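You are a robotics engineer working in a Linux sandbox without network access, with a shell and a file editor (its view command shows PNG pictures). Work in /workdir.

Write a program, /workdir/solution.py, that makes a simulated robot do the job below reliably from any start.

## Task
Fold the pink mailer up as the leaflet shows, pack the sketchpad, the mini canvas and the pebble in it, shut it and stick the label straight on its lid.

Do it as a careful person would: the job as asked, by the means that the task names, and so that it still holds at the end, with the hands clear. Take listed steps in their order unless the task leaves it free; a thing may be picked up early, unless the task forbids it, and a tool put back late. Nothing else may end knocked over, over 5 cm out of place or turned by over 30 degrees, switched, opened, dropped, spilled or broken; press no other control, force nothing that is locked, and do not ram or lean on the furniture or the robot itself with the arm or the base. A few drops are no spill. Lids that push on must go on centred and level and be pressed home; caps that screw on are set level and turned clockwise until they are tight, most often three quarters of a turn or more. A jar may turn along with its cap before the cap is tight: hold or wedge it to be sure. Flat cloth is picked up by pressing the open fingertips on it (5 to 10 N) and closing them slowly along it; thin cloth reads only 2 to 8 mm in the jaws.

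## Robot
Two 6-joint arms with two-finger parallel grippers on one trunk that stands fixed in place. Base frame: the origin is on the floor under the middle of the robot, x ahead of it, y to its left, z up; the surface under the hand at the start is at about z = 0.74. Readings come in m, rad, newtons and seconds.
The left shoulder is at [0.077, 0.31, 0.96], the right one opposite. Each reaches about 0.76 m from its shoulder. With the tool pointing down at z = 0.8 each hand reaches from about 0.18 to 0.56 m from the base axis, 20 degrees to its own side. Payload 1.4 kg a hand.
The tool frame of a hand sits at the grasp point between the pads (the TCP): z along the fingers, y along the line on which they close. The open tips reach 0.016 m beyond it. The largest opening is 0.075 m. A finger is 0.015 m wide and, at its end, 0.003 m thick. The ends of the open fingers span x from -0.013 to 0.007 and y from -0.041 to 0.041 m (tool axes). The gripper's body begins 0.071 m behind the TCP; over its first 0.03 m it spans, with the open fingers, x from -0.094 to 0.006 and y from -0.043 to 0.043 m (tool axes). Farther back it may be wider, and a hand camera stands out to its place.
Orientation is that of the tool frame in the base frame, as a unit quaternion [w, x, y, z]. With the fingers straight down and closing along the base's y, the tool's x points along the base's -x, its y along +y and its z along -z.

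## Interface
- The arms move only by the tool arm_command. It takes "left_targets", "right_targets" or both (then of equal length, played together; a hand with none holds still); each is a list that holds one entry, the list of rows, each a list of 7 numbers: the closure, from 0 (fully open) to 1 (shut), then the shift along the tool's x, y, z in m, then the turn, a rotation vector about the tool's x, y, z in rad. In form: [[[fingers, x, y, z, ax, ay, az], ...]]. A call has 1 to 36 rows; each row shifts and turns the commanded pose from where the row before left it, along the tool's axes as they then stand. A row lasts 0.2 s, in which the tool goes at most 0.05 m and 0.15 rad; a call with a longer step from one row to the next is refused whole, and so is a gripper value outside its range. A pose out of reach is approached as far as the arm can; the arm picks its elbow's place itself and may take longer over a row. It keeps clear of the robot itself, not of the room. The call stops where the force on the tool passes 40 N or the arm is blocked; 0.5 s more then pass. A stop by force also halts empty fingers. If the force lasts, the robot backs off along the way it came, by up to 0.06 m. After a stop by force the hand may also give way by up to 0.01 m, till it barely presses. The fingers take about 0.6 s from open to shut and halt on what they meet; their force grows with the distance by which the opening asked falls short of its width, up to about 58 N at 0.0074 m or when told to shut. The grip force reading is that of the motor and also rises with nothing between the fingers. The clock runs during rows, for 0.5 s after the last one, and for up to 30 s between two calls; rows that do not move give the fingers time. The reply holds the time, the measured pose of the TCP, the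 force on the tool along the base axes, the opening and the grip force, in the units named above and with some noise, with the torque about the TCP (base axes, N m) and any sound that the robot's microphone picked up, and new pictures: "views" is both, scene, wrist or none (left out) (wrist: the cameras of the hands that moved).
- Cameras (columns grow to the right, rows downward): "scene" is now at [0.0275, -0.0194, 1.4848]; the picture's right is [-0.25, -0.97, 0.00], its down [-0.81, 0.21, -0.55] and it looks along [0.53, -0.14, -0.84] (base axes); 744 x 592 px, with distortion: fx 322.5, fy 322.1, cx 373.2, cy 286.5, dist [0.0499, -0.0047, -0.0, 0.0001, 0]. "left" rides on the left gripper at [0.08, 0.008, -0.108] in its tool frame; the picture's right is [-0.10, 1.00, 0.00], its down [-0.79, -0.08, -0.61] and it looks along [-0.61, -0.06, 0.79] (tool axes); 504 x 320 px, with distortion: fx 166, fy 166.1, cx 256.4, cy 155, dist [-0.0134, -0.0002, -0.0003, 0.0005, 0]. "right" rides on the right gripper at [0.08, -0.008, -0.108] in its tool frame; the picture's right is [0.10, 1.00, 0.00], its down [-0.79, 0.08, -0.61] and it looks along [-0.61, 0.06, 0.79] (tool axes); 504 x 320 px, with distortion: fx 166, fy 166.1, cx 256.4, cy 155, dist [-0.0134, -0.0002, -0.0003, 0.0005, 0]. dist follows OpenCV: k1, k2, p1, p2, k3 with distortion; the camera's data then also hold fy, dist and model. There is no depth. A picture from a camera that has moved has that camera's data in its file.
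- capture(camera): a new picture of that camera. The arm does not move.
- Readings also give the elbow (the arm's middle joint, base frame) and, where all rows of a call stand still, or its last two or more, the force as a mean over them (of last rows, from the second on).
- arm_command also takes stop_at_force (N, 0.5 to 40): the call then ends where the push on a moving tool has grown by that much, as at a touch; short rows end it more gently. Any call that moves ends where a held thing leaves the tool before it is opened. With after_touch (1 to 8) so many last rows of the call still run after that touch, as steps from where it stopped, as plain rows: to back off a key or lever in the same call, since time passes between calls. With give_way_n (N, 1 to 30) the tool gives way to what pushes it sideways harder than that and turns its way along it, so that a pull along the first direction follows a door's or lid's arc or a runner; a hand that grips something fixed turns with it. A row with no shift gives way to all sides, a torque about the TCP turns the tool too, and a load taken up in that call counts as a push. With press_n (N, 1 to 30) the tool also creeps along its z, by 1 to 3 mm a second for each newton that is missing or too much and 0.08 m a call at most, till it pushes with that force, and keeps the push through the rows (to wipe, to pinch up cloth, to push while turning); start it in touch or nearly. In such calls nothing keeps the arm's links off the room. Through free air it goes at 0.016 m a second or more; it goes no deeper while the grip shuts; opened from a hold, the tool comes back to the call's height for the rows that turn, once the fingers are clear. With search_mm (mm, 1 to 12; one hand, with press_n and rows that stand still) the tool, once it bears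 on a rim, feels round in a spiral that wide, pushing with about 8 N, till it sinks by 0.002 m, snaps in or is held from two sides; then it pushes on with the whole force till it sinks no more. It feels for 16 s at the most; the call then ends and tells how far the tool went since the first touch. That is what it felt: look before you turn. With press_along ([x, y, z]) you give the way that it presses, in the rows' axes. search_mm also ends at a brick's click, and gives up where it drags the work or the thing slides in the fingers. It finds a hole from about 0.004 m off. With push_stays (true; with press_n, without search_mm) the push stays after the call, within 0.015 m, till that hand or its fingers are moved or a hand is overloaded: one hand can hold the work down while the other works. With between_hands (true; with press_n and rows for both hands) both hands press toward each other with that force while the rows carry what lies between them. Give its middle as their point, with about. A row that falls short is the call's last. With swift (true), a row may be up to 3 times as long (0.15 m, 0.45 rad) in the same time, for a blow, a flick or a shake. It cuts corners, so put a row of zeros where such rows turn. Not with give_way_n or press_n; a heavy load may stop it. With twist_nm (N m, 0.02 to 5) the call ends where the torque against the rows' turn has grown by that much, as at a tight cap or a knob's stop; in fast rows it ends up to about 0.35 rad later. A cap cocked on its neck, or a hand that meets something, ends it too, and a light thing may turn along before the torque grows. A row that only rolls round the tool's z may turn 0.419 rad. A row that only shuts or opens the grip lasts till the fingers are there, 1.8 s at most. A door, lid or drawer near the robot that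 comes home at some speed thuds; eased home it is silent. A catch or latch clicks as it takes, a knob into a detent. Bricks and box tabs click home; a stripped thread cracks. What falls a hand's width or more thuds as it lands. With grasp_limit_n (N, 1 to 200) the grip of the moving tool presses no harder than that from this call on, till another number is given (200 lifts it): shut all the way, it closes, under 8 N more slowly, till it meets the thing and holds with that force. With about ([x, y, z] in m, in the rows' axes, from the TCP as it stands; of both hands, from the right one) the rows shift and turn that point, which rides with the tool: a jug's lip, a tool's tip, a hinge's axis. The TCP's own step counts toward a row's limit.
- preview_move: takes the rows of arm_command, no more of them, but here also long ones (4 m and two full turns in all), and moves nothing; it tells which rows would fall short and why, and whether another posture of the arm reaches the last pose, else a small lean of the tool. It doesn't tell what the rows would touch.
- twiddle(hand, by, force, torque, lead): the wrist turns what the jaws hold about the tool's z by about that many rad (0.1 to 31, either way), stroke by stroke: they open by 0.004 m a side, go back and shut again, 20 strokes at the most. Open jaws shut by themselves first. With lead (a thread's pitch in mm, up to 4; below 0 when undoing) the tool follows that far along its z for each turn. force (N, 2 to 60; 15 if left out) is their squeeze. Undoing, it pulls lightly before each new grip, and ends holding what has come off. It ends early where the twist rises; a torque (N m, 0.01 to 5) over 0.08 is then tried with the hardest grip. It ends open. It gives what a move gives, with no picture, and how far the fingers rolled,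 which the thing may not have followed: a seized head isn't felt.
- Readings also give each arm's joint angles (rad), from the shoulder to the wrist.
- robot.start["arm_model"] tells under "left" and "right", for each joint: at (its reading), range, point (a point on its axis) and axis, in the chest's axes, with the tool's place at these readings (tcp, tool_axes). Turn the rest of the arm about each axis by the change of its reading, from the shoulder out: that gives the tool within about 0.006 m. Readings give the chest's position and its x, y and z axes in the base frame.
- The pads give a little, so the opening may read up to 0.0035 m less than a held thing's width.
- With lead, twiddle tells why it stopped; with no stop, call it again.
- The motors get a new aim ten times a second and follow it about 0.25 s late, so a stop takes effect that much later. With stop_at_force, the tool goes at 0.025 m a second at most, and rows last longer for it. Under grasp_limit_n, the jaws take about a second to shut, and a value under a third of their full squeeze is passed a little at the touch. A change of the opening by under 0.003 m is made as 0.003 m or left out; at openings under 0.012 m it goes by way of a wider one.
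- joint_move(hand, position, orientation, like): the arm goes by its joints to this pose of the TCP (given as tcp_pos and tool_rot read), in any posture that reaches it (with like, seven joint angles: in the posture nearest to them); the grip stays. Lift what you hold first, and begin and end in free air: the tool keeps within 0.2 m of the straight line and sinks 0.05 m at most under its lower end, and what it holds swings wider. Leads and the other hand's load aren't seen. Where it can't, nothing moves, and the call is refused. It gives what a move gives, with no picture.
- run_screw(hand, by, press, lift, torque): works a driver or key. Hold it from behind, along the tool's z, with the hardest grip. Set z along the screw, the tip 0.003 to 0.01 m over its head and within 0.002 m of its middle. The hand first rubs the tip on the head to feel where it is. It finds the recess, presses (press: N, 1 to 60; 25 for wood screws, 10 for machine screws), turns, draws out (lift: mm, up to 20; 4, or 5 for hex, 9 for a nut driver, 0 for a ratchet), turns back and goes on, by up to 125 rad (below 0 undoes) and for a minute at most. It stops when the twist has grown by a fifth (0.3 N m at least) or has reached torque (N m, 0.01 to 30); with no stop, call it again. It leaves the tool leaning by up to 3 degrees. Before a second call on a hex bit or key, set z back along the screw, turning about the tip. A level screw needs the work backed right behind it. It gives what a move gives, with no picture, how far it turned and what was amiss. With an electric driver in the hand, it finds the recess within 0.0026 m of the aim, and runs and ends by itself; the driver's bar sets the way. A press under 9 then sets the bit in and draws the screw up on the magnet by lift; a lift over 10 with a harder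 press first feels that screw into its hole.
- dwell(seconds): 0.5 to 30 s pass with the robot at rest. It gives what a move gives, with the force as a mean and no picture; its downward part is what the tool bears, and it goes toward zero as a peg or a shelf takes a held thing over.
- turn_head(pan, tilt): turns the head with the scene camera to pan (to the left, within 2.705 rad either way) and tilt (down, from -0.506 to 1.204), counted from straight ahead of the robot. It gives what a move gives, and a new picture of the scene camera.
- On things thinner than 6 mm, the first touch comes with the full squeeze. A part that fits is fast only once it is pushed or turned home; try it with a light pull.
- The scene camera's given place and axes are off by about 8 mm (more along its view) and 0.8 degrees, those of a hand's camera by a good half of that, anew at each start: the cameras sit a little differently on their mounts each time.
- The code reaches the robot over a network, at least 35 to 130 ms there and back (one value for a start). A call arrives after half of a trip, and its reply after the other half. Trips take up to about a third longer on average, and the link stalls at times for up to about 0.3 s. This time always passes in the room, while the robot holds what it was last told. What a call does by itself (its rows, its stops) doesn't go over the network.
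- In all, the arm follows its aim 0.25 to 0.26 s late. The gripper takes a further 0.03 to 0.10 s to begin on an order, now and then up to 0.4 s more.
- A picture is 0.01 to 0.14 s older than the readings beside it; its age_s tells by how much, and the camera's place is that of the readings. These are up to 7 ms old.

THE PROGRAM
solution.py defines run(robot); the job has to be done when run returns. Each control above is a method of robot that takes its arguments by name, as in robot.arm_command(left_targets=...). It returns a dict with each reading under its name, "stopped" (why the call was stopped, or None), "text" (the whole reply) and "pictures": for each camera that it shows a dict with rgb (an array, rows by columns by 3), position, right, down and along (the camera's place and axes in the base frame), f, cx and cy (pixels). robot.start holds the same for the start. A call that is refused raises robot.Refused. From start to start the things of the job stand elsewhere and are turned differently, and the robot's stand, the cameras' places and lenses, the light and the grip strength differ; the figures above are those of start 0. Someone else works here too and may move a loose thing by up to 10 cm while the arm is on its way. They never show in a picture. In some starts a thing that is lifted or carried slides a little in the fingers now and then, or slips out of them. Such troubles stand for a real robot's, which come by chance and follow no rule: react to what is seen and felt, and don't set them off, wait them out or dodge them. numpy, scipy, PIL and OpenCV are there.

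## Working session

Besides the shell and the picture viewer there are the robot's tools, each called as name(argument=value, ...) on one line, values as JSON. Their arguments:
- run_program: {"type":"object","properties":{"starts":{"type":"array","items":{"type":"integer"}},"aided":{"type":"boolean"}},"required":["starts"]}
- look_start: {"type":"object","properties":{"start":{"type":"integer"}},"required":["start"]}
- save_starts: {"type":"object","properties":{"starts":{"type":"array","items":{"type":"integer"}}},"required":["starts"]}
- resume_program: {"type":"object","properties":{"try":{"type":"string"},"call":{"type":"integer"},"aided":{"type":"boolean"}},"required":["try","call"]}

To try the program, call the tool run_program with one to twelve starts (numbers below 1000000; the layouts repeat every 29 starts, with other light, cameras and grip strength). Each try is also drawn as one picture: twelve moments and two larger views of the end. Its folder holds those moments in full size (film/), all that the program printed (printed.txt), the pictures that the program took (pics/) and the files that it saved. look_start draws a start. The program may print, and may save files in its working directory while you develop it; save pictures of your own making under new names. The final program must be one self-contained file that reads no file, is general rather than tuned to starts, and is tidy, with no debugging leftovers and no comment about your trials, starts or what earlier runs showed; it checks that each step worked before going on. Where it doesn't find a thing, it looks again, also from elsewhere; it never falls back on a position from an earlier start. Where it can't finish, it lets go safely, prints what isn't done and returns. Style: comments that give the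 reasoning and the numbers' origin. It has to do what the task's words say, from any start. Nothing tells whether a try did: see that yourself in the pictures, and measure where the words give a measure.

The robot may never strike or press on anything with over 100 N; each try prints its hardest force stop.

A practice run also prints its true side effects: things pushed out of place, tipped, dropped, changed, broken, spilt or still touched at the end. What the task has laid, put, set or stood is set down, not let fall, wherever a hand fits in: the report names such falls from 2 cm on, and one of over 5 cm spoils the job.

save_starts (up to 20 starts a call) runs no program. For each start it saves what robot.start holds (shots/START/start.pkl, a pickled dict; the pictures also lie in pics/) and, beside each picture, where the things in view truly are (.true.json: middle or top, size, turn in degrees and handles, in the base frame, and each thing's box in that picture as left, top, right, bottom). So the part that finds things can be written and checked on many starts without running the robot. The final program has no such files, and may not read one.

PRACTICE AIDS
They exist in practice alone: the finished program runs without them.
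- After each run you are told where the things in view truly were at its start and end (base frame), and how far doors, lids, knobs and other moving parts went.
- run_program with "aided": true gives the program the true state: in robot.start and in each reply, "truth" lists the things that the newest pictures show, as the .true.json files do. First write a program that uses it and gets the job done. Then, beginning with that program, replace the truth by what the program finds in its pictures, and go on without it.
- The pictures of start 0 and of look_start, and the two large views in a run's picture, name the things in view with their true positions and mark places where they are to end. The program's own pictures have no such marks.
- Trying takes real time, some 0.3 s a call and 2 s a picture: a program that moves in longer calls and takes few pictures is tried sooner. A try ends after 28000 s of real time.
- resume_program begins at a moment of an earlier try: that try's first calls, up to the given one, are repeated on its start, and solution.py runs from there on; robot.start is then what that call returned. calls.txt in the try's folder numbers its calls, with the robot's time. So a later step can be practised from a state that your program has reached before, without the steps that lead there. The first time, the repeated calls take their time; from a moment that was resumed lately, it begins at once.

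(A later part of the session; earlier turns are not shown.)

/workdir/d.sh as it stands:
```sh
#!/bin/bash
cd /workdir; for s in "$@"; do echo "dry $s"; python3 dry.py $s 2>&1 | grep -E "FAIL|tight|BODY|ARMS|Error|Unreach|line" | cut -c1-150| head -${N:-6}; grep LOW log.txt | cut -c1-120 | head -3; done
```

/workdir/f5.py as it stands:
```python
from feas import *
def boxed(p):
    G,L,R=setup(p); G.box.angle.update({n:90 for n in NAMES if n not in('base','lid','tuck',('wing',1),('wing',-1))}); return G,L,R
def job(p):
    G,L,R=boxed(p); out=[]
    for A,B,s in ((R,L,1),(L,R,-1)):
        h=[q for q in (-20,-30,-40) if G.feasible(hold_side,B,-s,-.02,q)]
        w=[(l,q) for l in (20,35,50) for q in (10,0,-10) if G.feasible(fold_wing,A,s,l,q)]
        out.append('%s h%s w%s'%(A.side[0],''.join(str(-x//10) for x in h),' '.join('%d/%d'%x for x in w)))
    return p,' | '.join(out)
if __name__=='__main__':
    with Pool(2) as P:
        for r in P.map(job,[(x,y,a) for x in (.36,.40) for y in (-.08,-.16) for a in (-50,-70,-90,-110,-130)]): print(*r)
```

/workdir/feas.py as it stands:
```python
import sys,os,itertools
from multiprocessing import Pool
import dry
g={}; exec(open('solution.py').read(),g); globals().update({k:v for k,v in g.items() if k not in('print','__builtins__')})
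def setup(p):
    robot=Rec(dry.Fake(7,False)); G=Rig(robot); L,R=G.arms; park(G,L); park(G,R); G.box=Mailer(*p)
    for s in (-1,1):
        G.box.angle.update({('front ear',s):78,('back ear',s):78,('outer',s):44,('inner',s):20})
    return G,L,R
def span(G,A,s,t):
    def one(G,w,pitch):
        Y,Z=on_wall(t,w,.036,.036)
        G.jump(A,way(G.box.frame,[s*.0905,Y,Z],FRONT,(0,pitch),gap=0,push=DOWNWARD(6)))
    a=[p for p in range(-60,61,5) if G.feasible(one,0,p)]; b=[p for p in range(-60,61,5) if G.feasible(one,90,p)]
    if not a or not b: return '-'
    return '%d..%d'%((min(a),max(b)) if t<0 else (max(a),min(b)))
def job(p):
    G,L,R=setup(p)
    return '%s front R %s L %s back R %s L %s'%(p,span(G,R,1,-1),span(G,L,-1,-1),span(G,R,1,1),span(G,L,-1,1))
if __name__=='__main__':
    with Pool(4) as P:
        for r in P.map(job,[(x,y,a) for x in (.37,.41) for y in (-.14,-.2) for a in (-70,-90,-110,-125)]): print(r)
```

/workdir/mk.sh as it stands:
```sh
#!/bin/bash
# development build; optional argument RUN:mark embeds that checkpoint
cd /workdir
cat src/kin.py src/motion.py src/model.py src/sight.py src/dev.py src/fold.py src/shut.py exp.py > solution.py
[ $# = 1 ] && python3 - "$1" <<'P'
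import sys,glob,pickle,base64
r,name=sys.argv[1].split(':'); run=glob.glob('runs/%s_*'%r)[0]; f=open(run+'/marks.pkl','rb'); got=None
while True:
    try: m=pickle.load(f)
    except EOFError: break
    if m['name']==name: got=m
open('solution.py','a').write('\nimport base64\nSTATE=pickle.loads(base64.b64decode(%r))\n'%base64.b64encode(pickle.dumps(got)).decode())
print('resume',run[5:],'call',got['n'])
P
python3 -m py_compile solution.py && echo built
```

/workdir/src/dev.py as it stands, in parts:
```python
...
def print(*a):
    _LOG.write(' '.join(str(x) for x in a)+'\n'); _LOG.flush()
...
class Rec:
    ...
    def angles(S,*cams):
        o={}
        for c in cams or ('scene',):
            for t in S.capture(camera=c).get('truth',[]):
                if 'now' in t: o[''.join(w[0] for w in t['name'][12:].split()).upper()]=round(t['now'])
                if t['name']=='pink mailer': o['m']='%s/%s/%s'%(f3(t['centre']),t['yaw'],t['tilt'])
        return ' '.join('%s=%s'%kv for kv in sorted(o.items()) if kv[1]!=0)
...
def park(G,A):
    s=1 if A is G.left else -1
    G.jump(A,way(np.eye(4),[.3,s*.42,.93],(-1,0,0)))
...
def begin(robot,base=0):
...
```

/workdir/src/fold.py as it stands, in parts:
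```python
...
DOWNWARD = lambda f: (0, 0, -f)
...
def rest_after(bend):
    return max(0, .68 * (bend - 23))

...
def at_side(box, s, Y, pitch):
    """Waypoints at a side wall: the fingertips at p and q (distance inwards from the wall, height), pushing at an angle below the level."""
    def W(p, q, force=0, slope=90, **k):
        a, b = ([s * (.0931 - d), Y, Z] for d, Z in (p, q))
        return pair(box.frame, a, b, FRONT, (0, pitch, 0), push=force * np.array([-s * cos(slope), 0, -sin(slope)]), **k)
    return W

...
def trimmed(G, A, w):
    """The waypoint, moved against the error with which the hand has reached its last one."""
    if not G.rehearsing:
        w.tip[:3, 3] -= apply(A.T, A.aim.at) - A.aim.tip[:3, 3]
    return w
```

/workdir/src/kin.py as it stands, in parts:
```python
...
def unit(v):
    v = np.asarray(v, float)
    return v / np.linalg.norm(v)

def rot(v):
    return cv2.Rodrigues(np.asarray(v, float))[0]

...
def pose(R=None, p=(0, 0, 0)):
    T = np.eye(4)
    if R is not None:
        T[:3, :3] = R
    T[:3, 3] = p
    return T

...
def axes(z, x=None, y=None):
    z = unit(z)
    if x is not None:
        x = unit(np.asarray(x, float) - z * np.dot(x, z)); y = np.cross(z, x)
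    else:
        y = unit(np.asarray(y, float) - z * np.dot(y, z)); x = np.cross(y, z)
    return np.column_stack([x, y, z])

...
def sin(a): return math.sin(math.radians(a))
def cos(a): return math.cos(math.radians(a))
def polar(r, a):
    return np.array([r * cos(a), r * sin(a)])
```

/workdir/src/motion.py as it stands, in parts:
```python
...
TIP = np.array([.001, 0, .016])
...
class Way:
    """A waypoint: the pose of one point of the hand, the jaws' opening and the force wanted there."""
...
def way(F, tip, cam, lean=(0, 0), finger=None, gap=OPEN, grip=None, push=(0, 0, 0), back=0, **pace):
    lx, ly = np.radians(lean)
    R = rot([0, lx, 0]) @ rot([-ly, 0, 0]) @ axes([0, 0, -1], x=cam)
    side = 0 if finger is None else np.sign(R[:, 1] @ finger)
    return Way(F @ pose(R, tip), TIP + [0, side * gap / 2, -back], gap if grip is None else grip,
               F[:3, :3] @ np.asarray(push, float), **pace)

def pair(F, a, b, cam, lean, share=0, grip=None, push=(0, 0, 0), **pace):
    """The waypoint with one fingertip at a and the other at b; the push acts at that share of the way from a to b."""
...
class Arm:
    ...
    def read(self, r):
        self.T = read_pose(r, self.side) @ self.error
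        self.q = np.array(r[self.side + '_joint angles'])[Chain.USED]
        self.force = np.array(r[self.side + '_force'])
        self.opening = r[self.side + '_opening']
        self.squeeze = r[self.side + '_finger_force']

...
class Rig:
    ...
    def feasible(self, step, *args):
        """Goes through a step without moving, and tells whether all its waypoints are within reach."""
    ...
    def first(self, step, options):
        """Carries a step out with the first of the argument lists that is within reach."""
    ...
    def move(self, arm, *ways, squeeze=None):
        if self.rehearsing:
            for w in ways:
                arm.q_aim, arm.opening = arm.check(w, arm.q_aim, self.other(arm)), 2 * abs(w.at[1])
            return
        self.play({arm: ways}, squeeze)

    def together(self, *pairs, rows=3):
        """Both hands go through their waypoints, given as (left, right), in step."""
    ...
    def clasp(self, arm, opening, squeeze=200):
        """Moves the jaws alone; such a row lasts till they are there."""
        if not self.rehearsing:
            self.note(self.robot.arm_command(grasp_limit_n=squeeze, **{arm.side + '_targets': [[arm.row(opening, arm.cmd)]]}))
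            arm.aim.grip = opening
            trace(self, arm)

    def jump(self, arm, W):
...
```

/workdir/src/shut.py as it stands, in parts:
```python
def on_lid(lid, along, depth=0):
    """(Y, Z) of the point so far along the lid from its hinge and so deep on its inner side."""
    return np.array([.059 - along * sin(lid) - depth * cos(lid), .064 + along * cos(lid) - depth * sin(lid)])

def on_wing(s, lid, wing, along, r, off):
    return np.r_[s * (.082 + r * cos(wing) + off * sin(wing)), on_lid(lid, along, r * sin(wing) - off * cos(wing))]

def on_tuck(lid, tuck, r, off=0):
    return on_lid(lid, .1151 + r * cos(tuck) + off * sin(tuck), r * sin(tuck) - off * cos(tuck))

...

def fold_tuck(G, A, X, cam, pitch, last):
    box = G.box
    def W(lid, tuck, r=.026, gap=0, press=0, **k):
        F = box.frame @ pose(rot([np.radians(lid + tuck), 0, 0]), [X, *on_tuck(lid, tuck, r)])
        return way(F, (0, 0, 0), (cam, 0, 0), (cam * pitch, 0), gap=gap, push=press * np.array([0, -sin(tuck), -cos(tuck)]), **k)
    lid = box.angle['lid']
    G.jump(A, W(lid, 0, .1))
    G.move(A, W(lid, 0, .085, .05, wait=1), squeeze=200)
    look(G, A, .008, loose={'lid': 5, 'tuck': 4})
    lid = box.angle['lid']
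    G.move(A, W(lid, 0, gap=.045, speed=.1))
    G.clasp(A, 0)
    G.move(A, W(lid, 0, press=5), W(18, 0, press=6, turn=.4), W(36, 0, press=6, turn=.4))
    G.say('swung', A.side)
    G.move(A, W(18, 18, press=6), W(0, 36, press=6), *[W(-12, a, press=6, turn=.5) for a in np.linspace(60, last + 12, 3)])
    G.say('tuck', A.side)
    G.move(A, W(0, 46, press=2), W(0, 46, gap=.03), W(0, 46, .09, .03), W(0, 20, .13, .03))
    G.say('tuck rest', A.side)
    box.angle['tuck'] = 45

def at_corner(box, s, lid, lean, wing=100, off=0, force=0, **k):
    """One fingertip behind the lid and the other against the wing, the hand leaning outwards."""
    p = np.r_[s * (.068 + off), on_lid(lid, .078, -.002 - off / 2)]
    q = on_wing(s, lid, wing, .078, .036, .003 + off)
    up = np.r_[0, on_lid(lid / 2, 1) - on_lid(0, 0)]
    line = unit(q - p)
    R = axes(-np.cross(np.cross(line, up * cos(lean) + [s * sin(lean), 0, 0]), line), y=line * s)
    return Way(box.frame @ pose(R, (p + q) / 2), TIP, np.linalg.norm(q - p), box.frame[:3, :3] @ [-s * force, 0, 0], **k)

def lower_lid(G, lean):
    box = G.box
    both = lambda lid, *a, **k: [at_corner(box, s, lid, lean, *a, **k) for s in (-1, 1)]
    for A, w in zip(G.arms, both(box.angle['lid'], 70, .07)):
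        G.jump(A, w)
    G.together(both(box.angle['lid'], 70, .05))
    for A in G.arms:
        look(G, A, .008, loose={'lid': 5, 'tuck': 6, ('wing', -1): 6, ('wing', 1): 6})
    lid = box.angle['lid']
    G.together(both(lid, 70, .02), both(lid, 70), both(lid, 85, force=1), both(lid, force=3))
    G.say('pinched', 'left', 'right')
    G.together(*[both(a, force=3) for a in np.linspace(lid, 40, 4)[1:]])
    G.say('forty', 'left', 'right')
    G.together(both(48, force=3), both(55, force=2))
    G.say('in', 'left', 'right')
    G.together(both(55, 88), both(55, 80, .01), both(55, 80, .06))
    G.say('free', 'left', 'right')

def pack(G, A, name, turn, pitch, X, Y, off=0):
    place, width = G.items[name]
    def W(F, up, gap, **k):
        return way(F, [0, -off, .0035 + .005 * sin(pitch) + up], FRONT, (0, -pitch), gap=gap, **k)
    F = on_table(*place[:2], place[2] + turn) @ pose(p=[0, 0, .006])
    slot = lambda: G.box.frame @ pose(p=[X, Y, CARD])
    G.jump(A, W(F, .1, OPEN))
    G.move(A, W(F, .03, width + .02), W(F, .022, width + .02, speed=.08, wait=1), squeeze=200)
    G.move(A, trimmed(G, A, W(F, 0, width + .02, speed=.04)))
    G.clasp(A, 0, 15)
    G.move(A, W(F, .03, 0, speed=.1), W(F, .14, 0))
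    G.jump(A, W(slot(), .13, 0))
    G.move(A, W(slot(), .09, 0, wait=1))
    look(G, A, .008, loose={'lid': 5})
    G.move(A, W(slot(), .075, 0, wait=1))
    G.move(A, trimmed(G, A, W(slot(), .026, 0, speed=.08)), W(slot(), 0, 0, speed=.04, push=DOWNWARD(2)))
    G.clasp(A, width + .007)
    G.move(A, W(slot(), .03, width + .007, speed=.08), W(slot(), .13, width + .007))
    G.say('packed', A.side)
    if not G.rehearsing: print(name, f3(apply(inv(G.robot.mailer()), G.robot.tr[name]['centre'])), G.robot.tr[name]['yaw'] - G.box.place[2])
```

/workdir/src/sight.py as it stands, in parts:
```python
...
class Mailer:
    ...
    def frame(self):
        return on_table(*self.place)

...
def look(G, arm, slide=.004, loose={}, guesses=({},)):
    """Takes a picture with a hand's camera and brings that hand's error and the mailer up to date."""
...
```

```bash
cd /workdir && python3 - <<'E'
p='src/shut.py'; s=open(p).read()
a=s.index('def fold_tuck('); b=s.index('def at_corner(')
s=s[:a]+'''def fold_tuck(G, A, s, slant, last):
    box = G.box
    def W(lid, tuck, gap=0, back=0, **k):
        F = box.frame @ pose(rot([np.radians(lid + tuck), 0, 0]), [s * .056, *on_tuck(lid, tuck, .02)])
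        return way(F, (0, 0, 0), (-s, 0, -.001), (s * (90 - slant), 0), gap=gap, back=-back, **k) if 0 else \\
            Way(F @ pose(axes([-s * cos(slant), 0, -sin(slant)], x=[0, 0, -1])), TIP + [0, 0, back], gap, **k)
    lid = box.angle['lid']
    G.jump(A, W(lid, 0, back=.11))
    G.move(A, W(lid, 0, .05, .09, wait=1), squeeze=200)
    look(G, A, .004, loose={'lid': 5, 'tuck': 4})
    lid = box.angle['lid']
    G.move(A, W(lid, 0, .045, .04, wait=1))
    G.move(A, trimmed(G, A, W(lid, 0, .045, speed=.1)))
    G.clasp(A, 0)
    G.move(A, *[W(lid - 6 * u, last * u, turn=.55) for u in np.linspace(0, 1, 7)[1:]])
    G.say('tuck', A.side)
    rest = rest_after(last)
    G.move(A, W(lid, (rest + last) / 2), W(lid, rest), W(lid, rest, .03), W(lid, rest, .03, .1))
    G.say('tuck rest', A.side)
    box.angle['tuck'] = rest

'''+s[b:]
s=s.replace("""        return way(F, (0, 0, 0), (-s, 0, -.001), (s * (90 - slant), 0), gap=gap, back=-back, **k) if 0 else \\
            Way(""","        return Way(")
open(p,'w').write(s)
E
./mk.sh; cat > f7.py <<'E'
from f5 import *
def job(p):
    G,L,R=boxed(p); out=[]
    for A,B,s in ((R,L,1),(L,R,-1)):
        h=[q for q in (-30,-40) if G.feasible(hold_side,B,-s,-.03,q)]
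        w=[(sl,max([0]+[t for t in (80,100,115,125) if G.feasible(fold_tuck,A,s,sl,t)])) for sl in (0,20,40,60)]
        out.append('%s h%s t%s w%d'%(A.side[0],''.join(str(-x//10) for x in h),' '.join('%d:%d'%x for x in w),G.feasible(fold_wing,A,s,50)))
    return p,' | '.join(out)
if __name__=='__main__':
    with Pool(2) as P:
        for r in P.map(job,[(x,y,a) for x in (.38,.44) for y in (-.1,-.18) for a in (-40,-60,-80,-110,-130,-150)]): print(*r)
E
time python3 f7.py
```

```text
built
(0.38, -0.1, -40) r h t0:0 20:0 40:0 60:0 w0 | l h34 t0:0 20:80 40:80 60:80 w1
(0.38, -0.1, -60) r h t0:0 20:0 40:0 60:0 w0 | l h34 t0:0 20:80 40:80 60:80 w1
(0.38, -0.1, -80) r h t0:0 20:0 40:0 60:0 w0 | l h34 t0:80 20:80 40:80 60:80 w1
(0.38, -0.1, -110) r h34 t0:0 20:0 40:80 60:80 w1 | l h t0:0 20:0 40:0 60:0 w0
(0.38, -0.1, -130) r h34 t0:0 20:0 40:80 60:80 w1 | l h t0:0 20:0 40:0 60:0 w0
(0.38, -0.1, -150) r h34 t0:0 20:0 40:80 60:80 w0 | l h3 t0:0 20:0 40:0 60:0 w0
(0.38, -0.18, -40) r h t0:0 20:0 40:0 60:0 w0 | l h34 t0:0 20:80 40:80 60:0 w1
(0.38, -0.18, -60) r h t0:0 20:0 40:0 60:0 w0 | l h34 t0:0 20:80 40:80 60:80 w1
(0.38, -0.18, -80) r h t0:0 20:0 40:0 60:0 w0 | l h34 t0:100 20:80 40:80 60:0 w1
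(0.38, -0.18, -110) r h34 t0:0 20:0 40:0 60:0 w1 | l h t0:0 20:0 40:0 60:0 w0
(0.38, -0.18, -130) r h34 t0:0 20:0 40:0 60:80 w1 | l h t0:0 20:0 40:0 60:0 w0
(0.38, -0.18, -150) r h34 t0:0 20:0 40:0 60:80 w0 | l h34 t0:0 20:0 40:0 60:0 w0
(0.44, -0.1, -40) r h t0:0 20:0 40:0 60:0 w0 | l h34 t0:0 20:80 40:80 60:80 w1
(0.44, -0.1, -60) r h34 t0:0 20:0 40:0 60:0 w0 | l h34 t0:0 20:80 40:80 60:80 w1
(0.44, -0.1, -80) r h34 t0:0 20:0 40:0 60:0 w0 | l h34 t0:115 20:80 40:80 60:0 w1
(0.44, -0.1, -110) r h34 t0:0 20:80 40:80 60:80 w1 | l h34 t0:0 20:0 40:0 60:0 w0
(0.44, -0.1, -130) r h34 t0:0 20:0 40:80 60:80 w1 | l h34 t0:0 20:0 40:0 60:0 w0
(0.44, -0.1, -150) r h34 t0:0 20:0 40:80 60:80 w1 | l h34 t0:0 20:0 40:0 60:0 w0
(0.44, -0.18, -40) r h t0:0 20:0 40:0 60:0 w0 | l h34 t0:80 20:80 40:80 60:0 w1
(0.44, -0.18, -60) r h t0:0 20:0 40:0 60:0 w0 | l h34 t0:80 20:80 40:80 60:0 w1
(0.44, -0.18, -80) r h34 t0:0 20:0 40:0 60:0 w0 | l h34 t0:115 20:100 40:100 60:0 w1
(0.44, -0.18, -110) r h34 t0:0 20:0 40:80 60:0 w1 | l h34 t0:0 20:0 40:0 60:0 w0
(0.44, -0.18, -130) r h34 t0:0 20:0 40:80 60:80 w1 | l h34 t0:0 20:0 40:0 60:0 w0
(0.44, -0.18, -150) r h4 t0:0 20:0 40:80 60:80 w1 | l h34 t0:0 20:0 40:0 60:0 w0
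real	0m11.955s
user	0m22.759s
sys	0m0.227s
```

```bash
cd /workdir && cat > f8.py <<'E'
from f5 import *
def job(p):
    G,L,R=boxed(p); out=[]
    if p==(.4,-.06,-50): print(R.chain.lim.T.round(2))
    for A,s in ((R,1),(L,-1)):
      best=[]
      for sl in (-10,0,15,30,45,60,75,90):
       for cam in (1,-1):
        for l0,l1 in ((0,-8),):
          def W(lid,tuck):
            F=G.box.frame@pose(rot([np.radians(lid+tuck),0,0]),[s*.056,*on_tuck(lid,tuck,.025)])
            return Way(F@pose(axes([-s*cos(sl),0,-sin(sl)],x=cam*np.array([s*sin(sl),0,-cos(sl)]))),TIP,0)
          def st(G,last):
            G.jump(A,W(l0,0)); G.move(A,*[W(l0+(l1-l0)*u,last*u) for u in (.25,.5,.75,1)])
          m=0
          for t in (70,85,100,110,120,130):
            if not G.feasible(st,t): break
            m=t
          if m: best.append((m,sl,cam,G.why[:5]))
      out.append('%s %s'%(A.side[0],' '.join('%d/%d/%d/%s'%b for b in sorted(best)[::-1][:3])))
    return p,' | '.join(out)
if __name__=='__main__':
    with Pool(2) as P:
        for r in P.map(job,[(x,y,a) for x in (.40,.47) for y in (-.06,-.18) for a in (-50,-70,-90,-110,-130)]): print(*r)
E
time python3 f8.py
```

```text
(0.4, -0.06, -50) r  | l 85/75/1/left  85/60/1/trunk 85/45/1/left 
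(0.4, -0.06, -70) r  | l 85/75/1/trunk 85/60/1/left  85/45/1/left 
(0.4, -0.06, -90) r 100/15/-1/right 85/90/-1/right 85/75/1/right | l 110/0/1/joint 85/60/1/left  85/45/1/left 
(0.4, -0.06, -110) r 85/75/1/right 85/60/1/right 85/45/1/right | l 110/15/-1/left  100/45/-1/left  100/30/-1/joint
(0.4, -0.06, -130) r 85/90/1/right 85/75/1/right 85/60/1/right | l 
(0.4, -0.18, -50) r 85/90/1/right | l 85/60/1/trunk 85/45/1/trunk 85/30/1/trunk
(0.4, -0.18, -70) r 85/90/1/right 85/90/-1/right | l 110/0/1/joint 85/60/1/trunk 85/45/1/trunk
(0.4, -0.18, -90) r 85/90/1/right 85/90/-1/right 85/75/1/right | l 120/0/1/left  110/15/1/left  110/-10/1/left 
(0.4, -0.18, -110) r 85/90/1/right 85/90/-1/right 85/75/1/right | l 120/15/1/left  120/0/1/left 
(0.4, -0.18, -130) r 85/90/1/right 85/75/1/right 85/60/1/right | l 
(0.47, -0.06, -50) r  | l 100/60/1/left  85/45/1/trunk 85/30/1/joint
(0.47, -0.06, -70) r  | l 100/60/1/left  100/0/1/joint 85/45/1/joint
(0.47, -0.06, -90) r 110/15/-1/right 100/30/-1/right 100/15/1/right | l 120/0/1/left  100/60/-1/left  100/45/1/left 
(0.47, -0.06, -110) r 85/75/1/right 85/60/1/right 85/45/1/right | l 
(0.47, -0.06, -130) r 85/75/1/joint 85/60/1/right 85/45/1/right | l 
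(0.47, -0.18, -50) r  | l 120/0/1/left  120/-10/1/left  100/15/1/trunk
(0.47, -0.18, -70) r  | l 120/0/1/left  120/-10/1/left  110/45/1/left 
(0.47, -0.18, -90) r  | l 130/15/1/left  120/0/1/left  110/30/1/left 
(0.47, -0.18, -110) r 100/15/-1/right 85/90/-1/right 85/75/1/right | l 
(0.47, -0.18, -130) r 85/75/1/right 85/60/1/right 85/45/1/right | l 
real	0m10.079s
user	0m18.849s
sys	0m0.143s
```

```bash
cd /workdir && cat >> src/shut.py <<'E'

def brace(G, A, s, lean):
    """Both fingertips press on a side wall's top, clear of the lid's way."""
    W = lambda up, out=0, **k: way(G.box.frame, [s * (.093 + out), 0, .069 + up], (-s, 0, 0), (s * lean, 0), gap=.06, **k)
    G.jump(A, W(.05, .04))
    G.move(A, W(.015, .005, wait=1))
    G.move(A, trimmed(G, A, W(0, speed=.04)), trimmed(G, A, W(0, push=DOWNWARD(12))))
    return lambda: G.move(A, W(.002), W(.02, .01), W(.07, .05))

def push_tuck(G, A, X, cam, pitch):
    box = G.box
    def W(lid, tuck, r=.048, off=0, behind=.034, **k):
        p, q = np.r_[X, on_lid(lid, .1151 - behind, -.002 - off)], np.r_[X, on_tuck(lid, tuck, r, .002 + off)]
        return pair(box.frame, p, q, (cam, 0, 0), (pitch, 0, 0), **k)
    lifted = lambda w, up: Way(pose(p=[0, 0, up]) @ w.tip, w.at, w.grip, wait=1)
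    lid, tuck = box.angle['lid'], box.angle['tuck']
    G.jump(A, lifted(W(lid, tuck), .07))
    G.move(A, lifted(W(lid, tuck), .04), squeeze=200)
    look(G, A, .008, loose={'lid': 8, 'tuck': 8})
    lid, tuck = box.angle['lid'], box.angle['tuck']
    G.move(A, lifted(W(lid, tuck), .012), W(lid, tuck, speed=.06), W(48, 85, speed=.05), W(52, 116, speed=.05, push=(0, 2, -1), share=.5, wait=1))
    G.say('bent', A.side)
    G.move(A, W(66, 116, .04, speed=.04, push=(0, 1, -2), share=.5, wait=1))
    G.say('entered', A.side)
    V = lambda lid, slope, up=0, gap=.07, **k: pair(box.frame, np.r_[X, on_lid(lid, .085, -.002 - up)], np.r_[X, on_lid(lid, .085, -.002 - up) - polar(gap, slope)],
                                                     (cam, 0, 0), (pitch, 0, 0), **k)
    G.move(A, V(69, 25, push=DOWNWARD(2), speed=.04), V(80, 12, push=DOWNWARD(3), speed=.05), V(90, 5, push=DOWNWARD(4), speed=.04), V(90, 5, push=DOWNWARD(10), wait=1))
    G.say('shut', A.side)
    G.move(A, V(90, 5, .005), V(90, 5, .07))
    G.say('left', A.side)
    box.angle.update({'lid': 90, 'tuck': 90})
E
python3 - <<'E'
p='/workdir/src/shut.py'; s=open(p).read()
s=s.replace("""    G.say('free', 'left', 'right')
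""","""    G.say('free', 'left', 'right')
    box.angle.update({'lid': 42, ('wing', -1): 88, ('wing', 1): 88})
""")
open(p,'w').write(s)
E
./mk.sh; cat > f7.py <<'E'
from f5 import *
def job(p):
    G,L,R=boxed(p); out=[]
    G.box.angle.update(tuck=65)
    out.append('low %s %s'%([a for a in (30,38,45,52) if G.feasible(lower_lid,a)],getattr(G,'why','')[:12]))
    G.box.angle.update(lid=42)
    for A,B,s in ((R,L,1),(L,R,-1)):
        h=[q for q in (25,40) if G.feasible(brace,B,-s,q)]
        w=[(c,q) for c in (1,-1) for q in (0,20,35) if G.feasible(push_tuck,A,s*.025,c,s*q)]
        out.append('%s h%s t%s'%(A.side[0],h,' '.join('%d:%d'%x for x in w)))
    return p,' | '.join(out)
if __name__=='__main__':
    with Pool(2) as P:
        for r in P.map(job,[(x,y,a) for x in (.38,.42) for y in (-.08,-.16) for a in (-80,-90,-100,-110)]): print(*r)
E
time python3 f7.py
```

```text
built
(0.38, -0.08, -80) low [] right hand:  | r h[] t1:20 1:35 -1:0 -1:20 -1:35 | l h[25, 40] t-1:20 -1:35
(0.38, -0.08, -90) low [] joint limit | r h[] t1:20 1:35 -1:20 -1:35 | l h[25, 40] t-1:20 -1:35
(0.38, -0.08, -100) low [] left hand: [ | r h[25, 40] t1:0 1:20 1:35 | l h[25, 40] t-1:35
(0.38, -0.08, -110) low [] left hand: [ | r h[25, 40] t1:0 1:20 1:35 | l h[40] t1:20 1:35 -1:35
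(0.38, -0.16, -80) low [] right hand:  | r h[] t1:0 1:20 1:35 -1:0 -1:20 -1:35 | l h[25, 40] t-1:35
(0.38, -0.16, -90) low [] right hand:  | r h[] t1:0 1:20 1:35 -1:0 -1:20 -1:35 | l h[25, 40] t-1:35
(0.38, -0.16, -100) low [] left hand: [ | r h[] t1:0 1:20 1:35 -1:20 -1:35 | l h[25, 40] t-1:35
(0.38, -0.16, -110) low [] left hand: [ | r h[25, 40] t1:0 1:20 1:35 | l h[25, 40] t
(0.42, -0.08, -80) low [] right hand:  | r h[] t1:20 1:35 -1:20 -1:35 | l h[25, 40] t-1:20 -1:35
(0.42, -0.08, -90) low [] left hand: [ | r h[] t1:20 1:35 -1:20 -1:35 | l h[25, 40] t-1:35
(0.42, -0.08, -100) low [] left hand: [ | r h[25, 40] t1:20 1:35 | l h[25, 40] t-1:35
(0.42, -0.08, -110) low [] left hand: [ | r h[25, 40] t1:20 1:35 | l h[40] t1:35
(0.42, -0.16, -80) low [] right hand:  | r h[] t1:20 -1:0 -1:20 -1:35 | l h[25, 40] t-1:35
(0.42, -0.16, -90) low [] left hand: [ | r h[] t1:20 1:35 -1:0 -1:20 -1:35 | l h[25, 40] t
(0.42, -0.16, -100) low [] left hand: [ | r h[25, 40] t1:20 1:35 -1:20 -1:35 | l h[25, 40] t
(0.42, -0.16, -110) low [] left hand: [ | r h[25, 40] t1:0 1:20 1:35 | l h[25, 40] t
real	0m4.512s
user	0m7.808s
sys	0m0.198s
```

```bash
cd /workdir && cat > f8.py <<'E'
from f5 import *
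def corner(box,s,lid,lean,inset,cam,along=.078,skew=0,wing=95):
    p=np.r_[s*(.0835-inset),on_lid(lid,along+skew,-.002)]; q=on_wing(s,lid,wing,along,.036,.003)
    line=unit(q-p); up=np.r_[0,on_lid(lid,1)-on_lid(lid,0)]; up=unit(up-line*(up@line)); out=np.cross(line,up); out*=np.sign(out[0]*s)
    R=axes(-(up*cos(lean)+out*sin(lean)),y=line*s*cam)
    return Way(box.frame@pose(R,(p+q)/2),TIP,np.linalg.norm(q-p))
def job(p):
    G,L,R=boxed(p); out=[]
    for A,s in ((L,-1),(R,1)):
      for inset in (.01,.035):
        for cam in (1,-1):
          o=[]
          for lid in (0,28,55):
            ok=[l for l in range(0,91,15) if G.feasible(lambda G:G.jump(A,corner(G.box,s,lid,l,inset,cam)))]
            o.append('%d-%d'%(min(ok),max(ok)) if ok else '-')
          out.append('%s%d%+d %s'%(A.side[0],inset*1000,cam,'/'.join(o)))
    return p,' | '.join(out)
if __name__=='__main__':
    G,L,R=boxed((.4,0,-90)); print([corner(G.box,s,0,30,.01,1).tip[:3,0].round(2) for s in (-1,1)])
    with Pool(2) as P:
        for r in P.map(job,[(x,y,a) for x in (.34,.38,.42) for y in (-.06,-.16) for a in (-90,)]): print(*r)
E
time python3 f8.py
```

```text
[array([ 0.19,  0.85, -0.5 ]), array([ 0.19, -0.85, -0.5 ])]
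(0.34, -0.06, -90) l10+1 0-75/0-90/15-90 | l10-1 0-75/15-90/15-90 | l35+1 0-45/0-60/15-75 | l35-1 0-45/0-75/15-90 | r10+1 0-60/0-60/15-60 | r10-1 0-75/0-75/0-90 | r35+1 0-30/0-30/15-45 | r35-1 0-30/0-75/15-90
(0.34, -0.16, -90) l10+1 15-90/0-90/15-90 | l10-1 -/45-60/30-90 | l35+1 -/0-75/15-90 | l35-1 15-45/0-90/15-90 | r10+1 0-45/0-30/- | r10-1 0-60/0-75/30-75 | r35+1 0-0/0-15/- | r35-1 0-30/0-60/15-90
(0.38, -0.06, -90) l10+1 0-75/0-90/0-90 | l10-1 0-75/15-90/15-90 | l35+1 0-30/0-60/15-60 | l35-1 0-15/0-75/0-90 | r10+1 0-60/0-60/0-60 | r10-1 0-75/0-75/0-90 | r35+1 0-30/0-30/15-45 | r35-1 0-30/0-60/0-90
(0.38, -0.16, -90) l10+1 30-90/0-90/0-90 | l10-1 30-45/30-60/15-90 | l35+1 -/0-75/15-75 | l35-1 -/0-75/0-90 | r10+1 0-45/0-30/0-30 | r10-1 0-45/0-75/15-75 | r35+1 0-0/0-0/15-15 | r35-1 0-15/0-60/0-75
(0.42, -0.06, -90) l10+1 15-75/0-90/0-90 | l10-1 0-75/0-90/0-90 | l35+1 -/0-60/0-60 | l35-1 -/0-60/0-90 | r10+1 0-60/0-60/0-60 | r10-1 0-60/0-75/0-90 | r35+1 0-15/0-30/0-30 | r35-1 0-15/0-60/0-90
(0.42, -0.16, -90) l10+1 45-90/0-90/0-90 | l10-1 15-60/30-75/15-90 | l35+1 -/0-75/0-75 | l35-1 -/0-60/0-90 | r10+1 0-45/0-45/0-30 | r10-1 0-45/0-60/0-75 | r35+1 0-0/0-0/0-0 | r35-1 0-15/0-45/0-75
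real	0m6.232s
user	0m11.230s
sys	0m0.147s
```

```bash
cd /workdir && python3 - <<'E'
p='src/shut.py'; s=open(p).read()
a=s.index('def at_corner('); b=s.index('def pack(')
s=s[:a]+'''def at_corner(box, s, lid, lean, wing=106, force=0, back=0, free=0, **k):
    """One fingertip behind the lid and the other against the wing, the hand leaning outwards."""
    q = on_wing(s, lid, wing, .078, .038, .006)
    p = np.r_[q[0] - s * .008, on_lid(lid, .078, -.002 - free)]
    line, up = unit(q - p), np.r_[0, on_lid(lid, 1) - on_lid(lid, 0)]
    R = axes(-up * cos(lean) - s * np.cross(up, line) * sin(lean), y=-s * line)
    return Way(box.frame @ pose(R, (p + q) / 2), TIP + [0, 0, back], np.linalg.norm(q - p),
               box.frame[:3, :3] @ [-s * force, 0, 0], **k)

def lower_lid(G, lean):
    box = G.box
    both = lambda lid, *a, **k: [at_corner(box, s, lid, lean, *a, **k) for s in (-1, 1)]
    for A, w in zip(G.arms, both(box.angle['lid'], 55, back=.07, free=.012)):
        G.jump(A, w)
    G.together(both(box.angle['lid'], 55, back=.05, free=.012))
    for A in G.arms:
        look(G, A, .008, loose={'lid': 5, 'tuck': 6, ('wing', -1): 6, ('wing', 1): 6})
    lid = box.angle['lid']
    G.together(both(lid, 55, back=.02, free=.01), both(lid, 62, free=.01), both(lid, 85, 2, free=.006), both(lid, force=4))
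    G.say('pinched', 'left', 'right')
    G.together(*[both(a, force=4) for a in np.linspace(lid, 40, 4)[1:]])
    G.say('forty', 'left', 'right')
    G.together(both(48, force=4), both(56, force=3))
    G.say('in', 'left', 'right')
    G.together(both(54, 85), both(48, 80, back=.01, free=.01), both(48, 80, back=.07, free=.012))
    G.say('free', 'left', 'right')
    box.angle.update({'lid': 42, ('wing', -1): 88, ('wing', 1): 88})

'''+s[b:]
open(p,'w').write(s)
E
./mk.sh; cat > f7.py <<'E'
from f5 import *
def job(p):
    G,L,R=boxed(p); out=[]
    G.box.angle.update(tuck=65)
    out.append('low %s %s'%([a for a in (22,30,38,45,52) if G.feasible(lower_lid,a)],getattr(G,'why','')[:32]))
    G.box.angle.update(lid=42)
    for A,B,s in ((R,L,1),(L,R,-1)):
        h=[q for q in (10,25,40) if G.feasible(brace,B,-s,q)]
        w=[(c,q) for c in (1,-1) for q in (0,20,35) if G.feasible(push_tuck,A,s*.025,c,s*q)]
        out.append('%s h%s t%s'%(A.side[0],h,' '.join('%d:%d'%x for x in w)))
    return p,' | '.join(out)
if __name__=='__main__':
    G,L,R=boxed((.4,0,-90)); print([at_corner(G.box,s,0,30).tip[:3,:3].T.round(2).tolist() for s in (-1,1)])
    with Pool(2) as P:
        for r in P.map(job,[(x,y,a) for x in (.36,.40) for y in (-.08,-.16) for a in (-80,-90,-100)]): print(*r)
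E
time python3 f7.py
```

```text
built
[[[-0.17, -0.85, 0.5], [-0.98, 0.2, -0.0], [-0.1, -0.49, -0.87]], [[-0.17, 0.85, 0.5], [0.98, 0.2, 0.0], [-0.1, 0.49, -0.87]]]
(0.36, -0.08, -80) low [] right hand: [ 0.454 -0.238  0.93 | r h[] t1:0 1:20 1:35 -1:0 -1:20 -1:35 | l h[10, 25, 40] t-1:20 -1:35
(0.36, -0.08, -90) low [22, 30, 38, 45] joint limit | r h[] t1:0 1:20 1:35 -1:20 -1:35 | l h[10, 25, 40] t-1:20 -1:35
(0.36, -0.08, -100) low [45, 52] joint limit | r h[10, 25, 40] t1:0 1:20 1:35 | l h[10, 25, 40] t-1:20 -1:35
(0.36, -0.16, -80) low [] left hand: [0.394 0.021 0.934] | r h[] t1:0 1:20 1:35 -1:0 -1:20 -1:35 | l h[10, 25, 40] t-1:35
(0.36, -0.16, -90) low [] right hand: [ 0.425 -0.332  0.93 | r h[] t1:0 1:20 1:35 -1:0 -1:20 -1:35 | l h[10, 25, 40] t-1:35
(0.36, -0.16, -100) low [38, 45] right hand: [ 0.394 -0.341  0.93 | r h[] t1:0 1:20 | l h[10, 25, 40] t-1:35
(0.4, -0.08, -80) low [] right hand: [ 0.494 -0.238  0.93 | r h[] t1:20 1:35 -1:20 -1:35 | l h[10, 25, 40] t-1:20 -1:35
(0.4, -0.08, -90) low [22, 30, 38] right hand: [ 0.465 -0.252  0.93 | r h[] t1:20 1:35 -1:20 -1:35 | l h[10, 25, 40] t-1:35
(0.4, -0.08, -100) low [] left hand: [0.494 0.078 0.934] | r h[10, 25, 40] t1:20 1:35 | l h[10, 25, 40] t-1:35
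(0.4, -0.16, -80) low [] joint limit | r h[] t1:0 1:20 1:35 -1:0 -1:20 -1:35 | l h[10, 25, 40] t-1:35
(0.4, -0.16, -90) low [] right hand: [ 0.465 -0.332  0.93 | r h[] t1:0 1:20 1:35 -1:0 -1:20 -1:35 | l h[10, 25, 40] t-1:35
(0.4, -0.16, -100) low [] joint limit | r h[40] t1:0 1:20 1:35 -1:20 -1:35 | l h[10, 25, 40] t
real	0m4.697s
user	0m8.378s
sys	0m0.218s
```

```bash
cd /workdir && cat > exp.py <<'E'
@guarded
def run(robot):
    G=begin(robot); L,R=G.arms
    if G.robot.fake: G.box.place[:]=(.432,-.136,-91)
    G.first(hold_side,[(L,-1,-.02,p,(.39,-.13,-128)) for p in (-25,-32,-40)])(); park(G,L)
    G.robot.angles('scene'); t=G.robot.tr
    G.items={n:((*t[n]['centre'][:2],t[n]['yaw']),w) for n,w in (('sketchpad',.052),('mini canvas',.05),('pebble',.052))}
    G.first(pack,[(L,'sketchpad',a,30,-.034,.004) for a in (0,180)])
    G.first(pack,[(L,'mini canvas',a,35,.033,.028,.008) for a in (0,90,180,270)])
    G.first(pack,[(L,'pebble',a,17,.033,-.023) for a in range(150,360,30)])
    park(G,L); G.mark('packed')
    let=G.first(hold_side,[(L,-1,-.02,p,(.39,-.14,-118)) for p in (-25,-32,-40)])
    G.first(fold_wing,[(R,1,a) for a in (45,30,50)])
    park(G,R); let(); park(G,L); G.mark('wing1')
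    let=G.first(hold_side,[(R,1,-.03,p,(.44,-.18,-80)) for p in (-40,-35)])
    G.first(fold_tuck,[(L,-1,sl,a) for a in (122,115,108) for sl in (0,10)])
    park(G,L)
    def carry(to,Y=-.03,pitch=-40):
        G.box.place=np.array(to,float)
        W=lambda *a: at_side(G.box,1,Y,pitch)([.0083,.04],[-.0015,.04],*a,share=.5,grip=0,speed=.1,turn=.4)
        G.move(R,W(),W(8))
    carry((.40,-.14,-72))
    G.first(fold_wing,[(L,-1,a) for a in (50,45)])
    park(G,L); carry((.375,-.08,-90)); let(); park(G,R); G.mark('wings')
    G.first(lower_lid,[(a,) for a in (38,45,30)])
    park(G,L); park(G,R); G.mark('lowered')
    let=G.first(brace,[(R,1,a) for a in (25,40)])
    G.first(push_tuck,[(L,-.025,-1,-a) for a in (20,35)])
    park(G,L); let(); park(G,R); G.say('end')
E
./mk.sh 049:box; MAILER=.432,-.136,-91 timeout 200 ./d.sh 7; grep -v '^ \.' log.txt | grep -v ' m=' | cut -c1-140 | tail -40
```

```text
resume 049_start7 call 263
built
dry 7
55 r tcp [ 0.313 -0.203  0.788] q [0.55 0.17 2.55 0.12 2.09 1.  ] wrist [ 0.25 -0.18  1.02]  BODY 0.005
64 l tcp [0.445 0.001 0.931] q [ 0.41  0.65  2.34 -1.49  0.56 -1.06] wrist [0.31 0.19 0.94] tight
hold_side ['left', -1, -0.02, -25, (0.39, -0.13, -128)]
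pack ['left', 'sketchpad', 0, 30, -0.034, 0.004]
sketchpad [-518 6 14] 88.0
pack ['left', 'mini canvas', 0, 35, 0.033, 0.028, 0.008]
mini canvas [-501 96 14] 4.0
pack ['left', 'pebble', 150, 17, 0.033, -0.023]
pebble [-437 47 15] 180.0
MARK packed 308
hold_side ['left', -1, -0.02, -25, (0.39, -0.14, -118)]
fold_wing ['right', 1, 45]
MARK wing1 321
  no [1, -0.03, -40, (0.44, -0.18, -80)] trunk
hold_side ['right', 1, -0.03, -35, (0.44, -0.18, -80)]
  no [-1, 0, 122] joint limit
  no [-1, 10, 122] joint limit
fold_tuck ['left', -1, 0, 115]
fold_wing ['left', -1, 50]
MARK wings 346
lower_lid [38]
MARK lowered 363
brace ['right', 1, 25]
push_tuck ['left', -0.025, -1, -20]
MARK end 380
real 2
```

resume_program(try="049_start7", call=263, aided=true)

```text
start 7: the program ran to its end; ended at 581 s after 88 calls; force stops 0; side effects: mailer right side is still touched; mailer right inner is still touched; picture: runs/050_start7/film.png
truly, at the start (base frame, m): pink mailer middle [0.429, -0.146, 0.741], turned -77.0 degrees; sketchpad middle [0.447, 0.382, 0.754], turned -40.0 degrees; pink mailer inside top [0.433, -0.145, 0.743], turned -77.0 degrees; mini canvas middle [0.537, 0.363, 0.754], turned -124.0 degrees; pebble middle [0.487, 0.3, 0.755], turned 52.0 degrees; label middle [0.614, 0.251, 0.821], turned -128.0 degrees; pink mailer left front ear middle [0.316, -0.053, 0.741], turned to -0.0 degrees (shut 90.0, open 0.0); pink mailer left wall top middle [0.394, 0.01, 0.741], turned to 0.0 degrees (shut 90.0, open 0.0); pink mailer left inner wall middle [0.386, 0.043, 0.741], turned to 0.0 degrees (shut 90.0, open 0.0); pink mailer left outer wall middle [0.401, -0.024, 0.741], turned to -0.0 degrees (shut 90.0, open 0.0); pink mailer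 front wall middle [0.341, -0.166, 0.741], turned to 0.0 degrees (shut 90.0, open 0.0); pink mailer left back ear middle [0.49, -0.013, 0.741], turned to 0.0 degrees (shut 90.0, open 0.0); pink mailer back wall middle [0.518, -0.126, 0.741], turned to -0.0 degrees (shut 90.0, open 0.0); pink mailer right front ear middle [0.368, -0.279, 0.741], turned to -0.0 degrees (shut 90.0, open 0.0); pink mailer left lid wing middle [0.581, -0.003, 0.741], turned to 0.0 degrees (shut 90.0, open 0.0); pink mailer right outer wall middle [0.457, -0.268, 0.741], turned to -0.0 degrees (shut 90.0, open 0.0)
truly, at the end (base frame, m): pink mailer middle [0.384, -0.084, 0.747], turned -91.0 degrees; sketchpad middle [0.38, -0.045, 0.756], turned -92.0 degrees; pink mailer inside top [0.388, -0.085, 0.749], turned -91.0 degrees; mini canvas middle [0.405, -0.112, 0.759], turned -90.0 degrees; pebble middle [0.568, 0.271, 0.755], turned 48.0 degrees; label middle [0.614, 0.251, 0.821], turned -128.0 degrees; pink mailer right front ear middle [0.346, -0.174, 0.774], turned to 89.9 degrees (shut 90.0, open 0.0); pink mailer right wall top middle [0.376, -0.174, 0.81], turned to 92.7 degrees (shut 90.0, open 0.0); pink mailer right outer wall middle [0.379, -0.178, 0.779], turned to 90.3 degrees (shut 90.0, open 0.0); pink mailer right inner wall middle [0.379, -0.171, 0.779], turned to 87.8 degrees (shut 90.0, open 0.0); pink mailer right back ear middle [0.412, -0.175, 0.78], turned to 89.9 degrees (shut 90.0, open 0.0); pink mailer front wall middle [0.322, -0.083, 0.772], turned to 89.2 degrees (shut 90.0, open 0.0); pink mailer right lid wing middle [0.41, -0.182, 0.872], turned to 50.5 degrees (shut 90.0, open 0.0); pink mailer back wall middle [0.439, -0.085, 0.785], turned to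 90.3 degrees (shut 90.0, open 0.0); pink mailer lid middle [0.43, -0.085, 0.873], turned to 0.2 degrees (shut 90.0, open 0.0); pink mailer left inner wall middle [0.382, 0.002, 0.78], turned to 94.3 degrees (shut 90.0, open 0.0)
truly, parts that move: pink mailer left front ear turns from 90 (shut) to 0 (open) degrees: -0 at the start, -0 to 90 on the way, 89.5 at the end; pink mailer left wall top turns from 90 (shut) to 0 (open) degrees: 0 at the start, 0 to 94.1 on the way, 85 at the end; pink mailer left inner wall turns from 90 (shut) to 0 (open) degrees: 0 at the start, 0 to 103.5 on the way, 94.3 at the end; pink mailer left outer wall turns from 90 (shut) to 0 (open) degrees: -0 at the start, -0 to 90.4 on the way, 89.6 at the end; pink mailer front wall turns from 90 (shut) to 0 (open) degrees: 0 at the start, 0 to 92 on the way, 89.2 at the end; pink mailer left back ear turns from 90 (shut) to 0 (open) degrees: 0 at the start, 0 to 90 on the way, 89.9 at the end; pink mailer back wall turns from 90 (shut) to 0 (open) degrees: -0 at the start, -0 to 91.4 on the way, 90.3 at the end; pink mailer right front ear turns from 90 (shut) to 0 (open) degrees: -0 at the start, -0 to 91.9 on the way, 89.9 at the end
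```

```bash
cd /workdir; grep -v '^ \.' runs/050_start7/log.txt | sed -E 's/(BW|FW|L[BF]E|R[BF]E|[LR][IO]W|[LR]WT)=[0-9]+ //g' | cut -c1-170; tail -8 runs/050_start7/log.txt | cut -c1-200
```

```text
hold_side ['left', -1, -0.02, -25, (0.39, -0.13, -128)]
look3 l BAD 81/123 dm[-5 -2 2] E[2 2 3][1 2 -2] lid=-0(0)
pack ['left', 'sketchpad', 0, 30, -0.034, 0.004]
look17 l  128/68 dm[-5 -10 2] E[4 3 5][0 2 -1] lid=4(0) Lt=90(84) Li=90(95)
packed TF=-1 m=[396 -126 741]/-129.0/0
sketchpad [-34 -3 11] 0.3626201068782251
pack ['left', 'mini canvas', 0, 35, 0.033, 0.028, 0.008]
look30 l  117/54 dm[-6 -9 1] E[4 2 5][-0 2 -1] lid=4(-1)
packed L=-1 RLW=-1 TF=-1 m=[400 -130 741]/-131.0/0
mini canvas [29 24 11] 0.8239583541737545
pack ['left', 'pebble', 150, 17, 0.033, -0.023]
look43 l  125/51 dm[-8 -5 1] E[4 2 5][-1 2 -1] lid=3(-1) Lt=90(84)
packed L=-1 RLW=-1 TF=-1 m=[398 -132 741]/-130.0/0
pebble [-418 -129 15] 178.4117496769813
MARK packed 312
hold_side ['left', -1, -0.02, -25, (0.39, -0.14, -118)]
look52 l  128/58 dm[-2 -6 0] E[4 2 5][-0 2 -1] lid=3(-1) Lt=90(84) Li=90(95)
fold_wing ['right', 1, 45]
wing L=-4 RLW=109 m=[399 -131 742]/-117.0/0
wing rest L=1 LLW=-1 RLW=56 m=[399 -131 741]/-117.0/0
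MARK wing1 326
hold_side ['right', 1, -0.03, -35, (0.44, -0.18, -80)]
look66 r  112/74 dm[-6 -4 2] E[1 -2 -2][-1 -1 -2] lid=5(1) Rw=68(56)
fold_tuck ['left', -1, 0, 108]
look72 l BAD 24/13 dm[1 -3 0] E[4 2 5][-0 2 -1] lid=5(1) tuck=-1 Rw=68(56)
tuck LLW=-6 RLW=53 TF=107 m=[442 -179 742]/-82.0/0
tuck rest L=2 LLW=-1 RLW=50 m=[441 -178 741]/-81.0/0
fold_wing ['left', -1, 50]
wing LLW=-7 m=[415 -147 750]/-78.0/6
wing rest LLW=-1 RLW=50 m=[409 -145 747]/-75.0/6
STOP out of reach, approached as far as the arm can: row 6 (row 6: the arm would meet the robot's body; short by 0.012 m and 0.035 rad)
right joints allow a turn abo
MARK end 351
real 396
 .85 l [-171 43 180] e [-0 0 2] [0 0 0] F [-0 0 -1] g0.0/43  
wing rest BW=90 FW=89 LLW=-1 RBE=90 RFE=90 RIW=88 RLW=50 ROW=90 RWT=93 m=[409 -145 747]/-75.0/6
 .87 l [-572 39 186] e [1 -2 -4] [-1 -0 -0] F [-0 1 0] g0.0/43  
 .88 r [90 -38 40] e [0 0 0] [0 0 0] F [1 2 2] g8.7/56  right hand out of reach, approached as far as the arm can: row 6 (row 6: the arm would meet the robot's body; short by 0.012 m and 0.035 rad)
STOP out of reach, approached as far as the arm can: row 6 (row 6: the arm would meet the robot's body; short by 0.012 m and 0.035 rad)
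right joints allow a turn abo
MARK end 351
real 396
```

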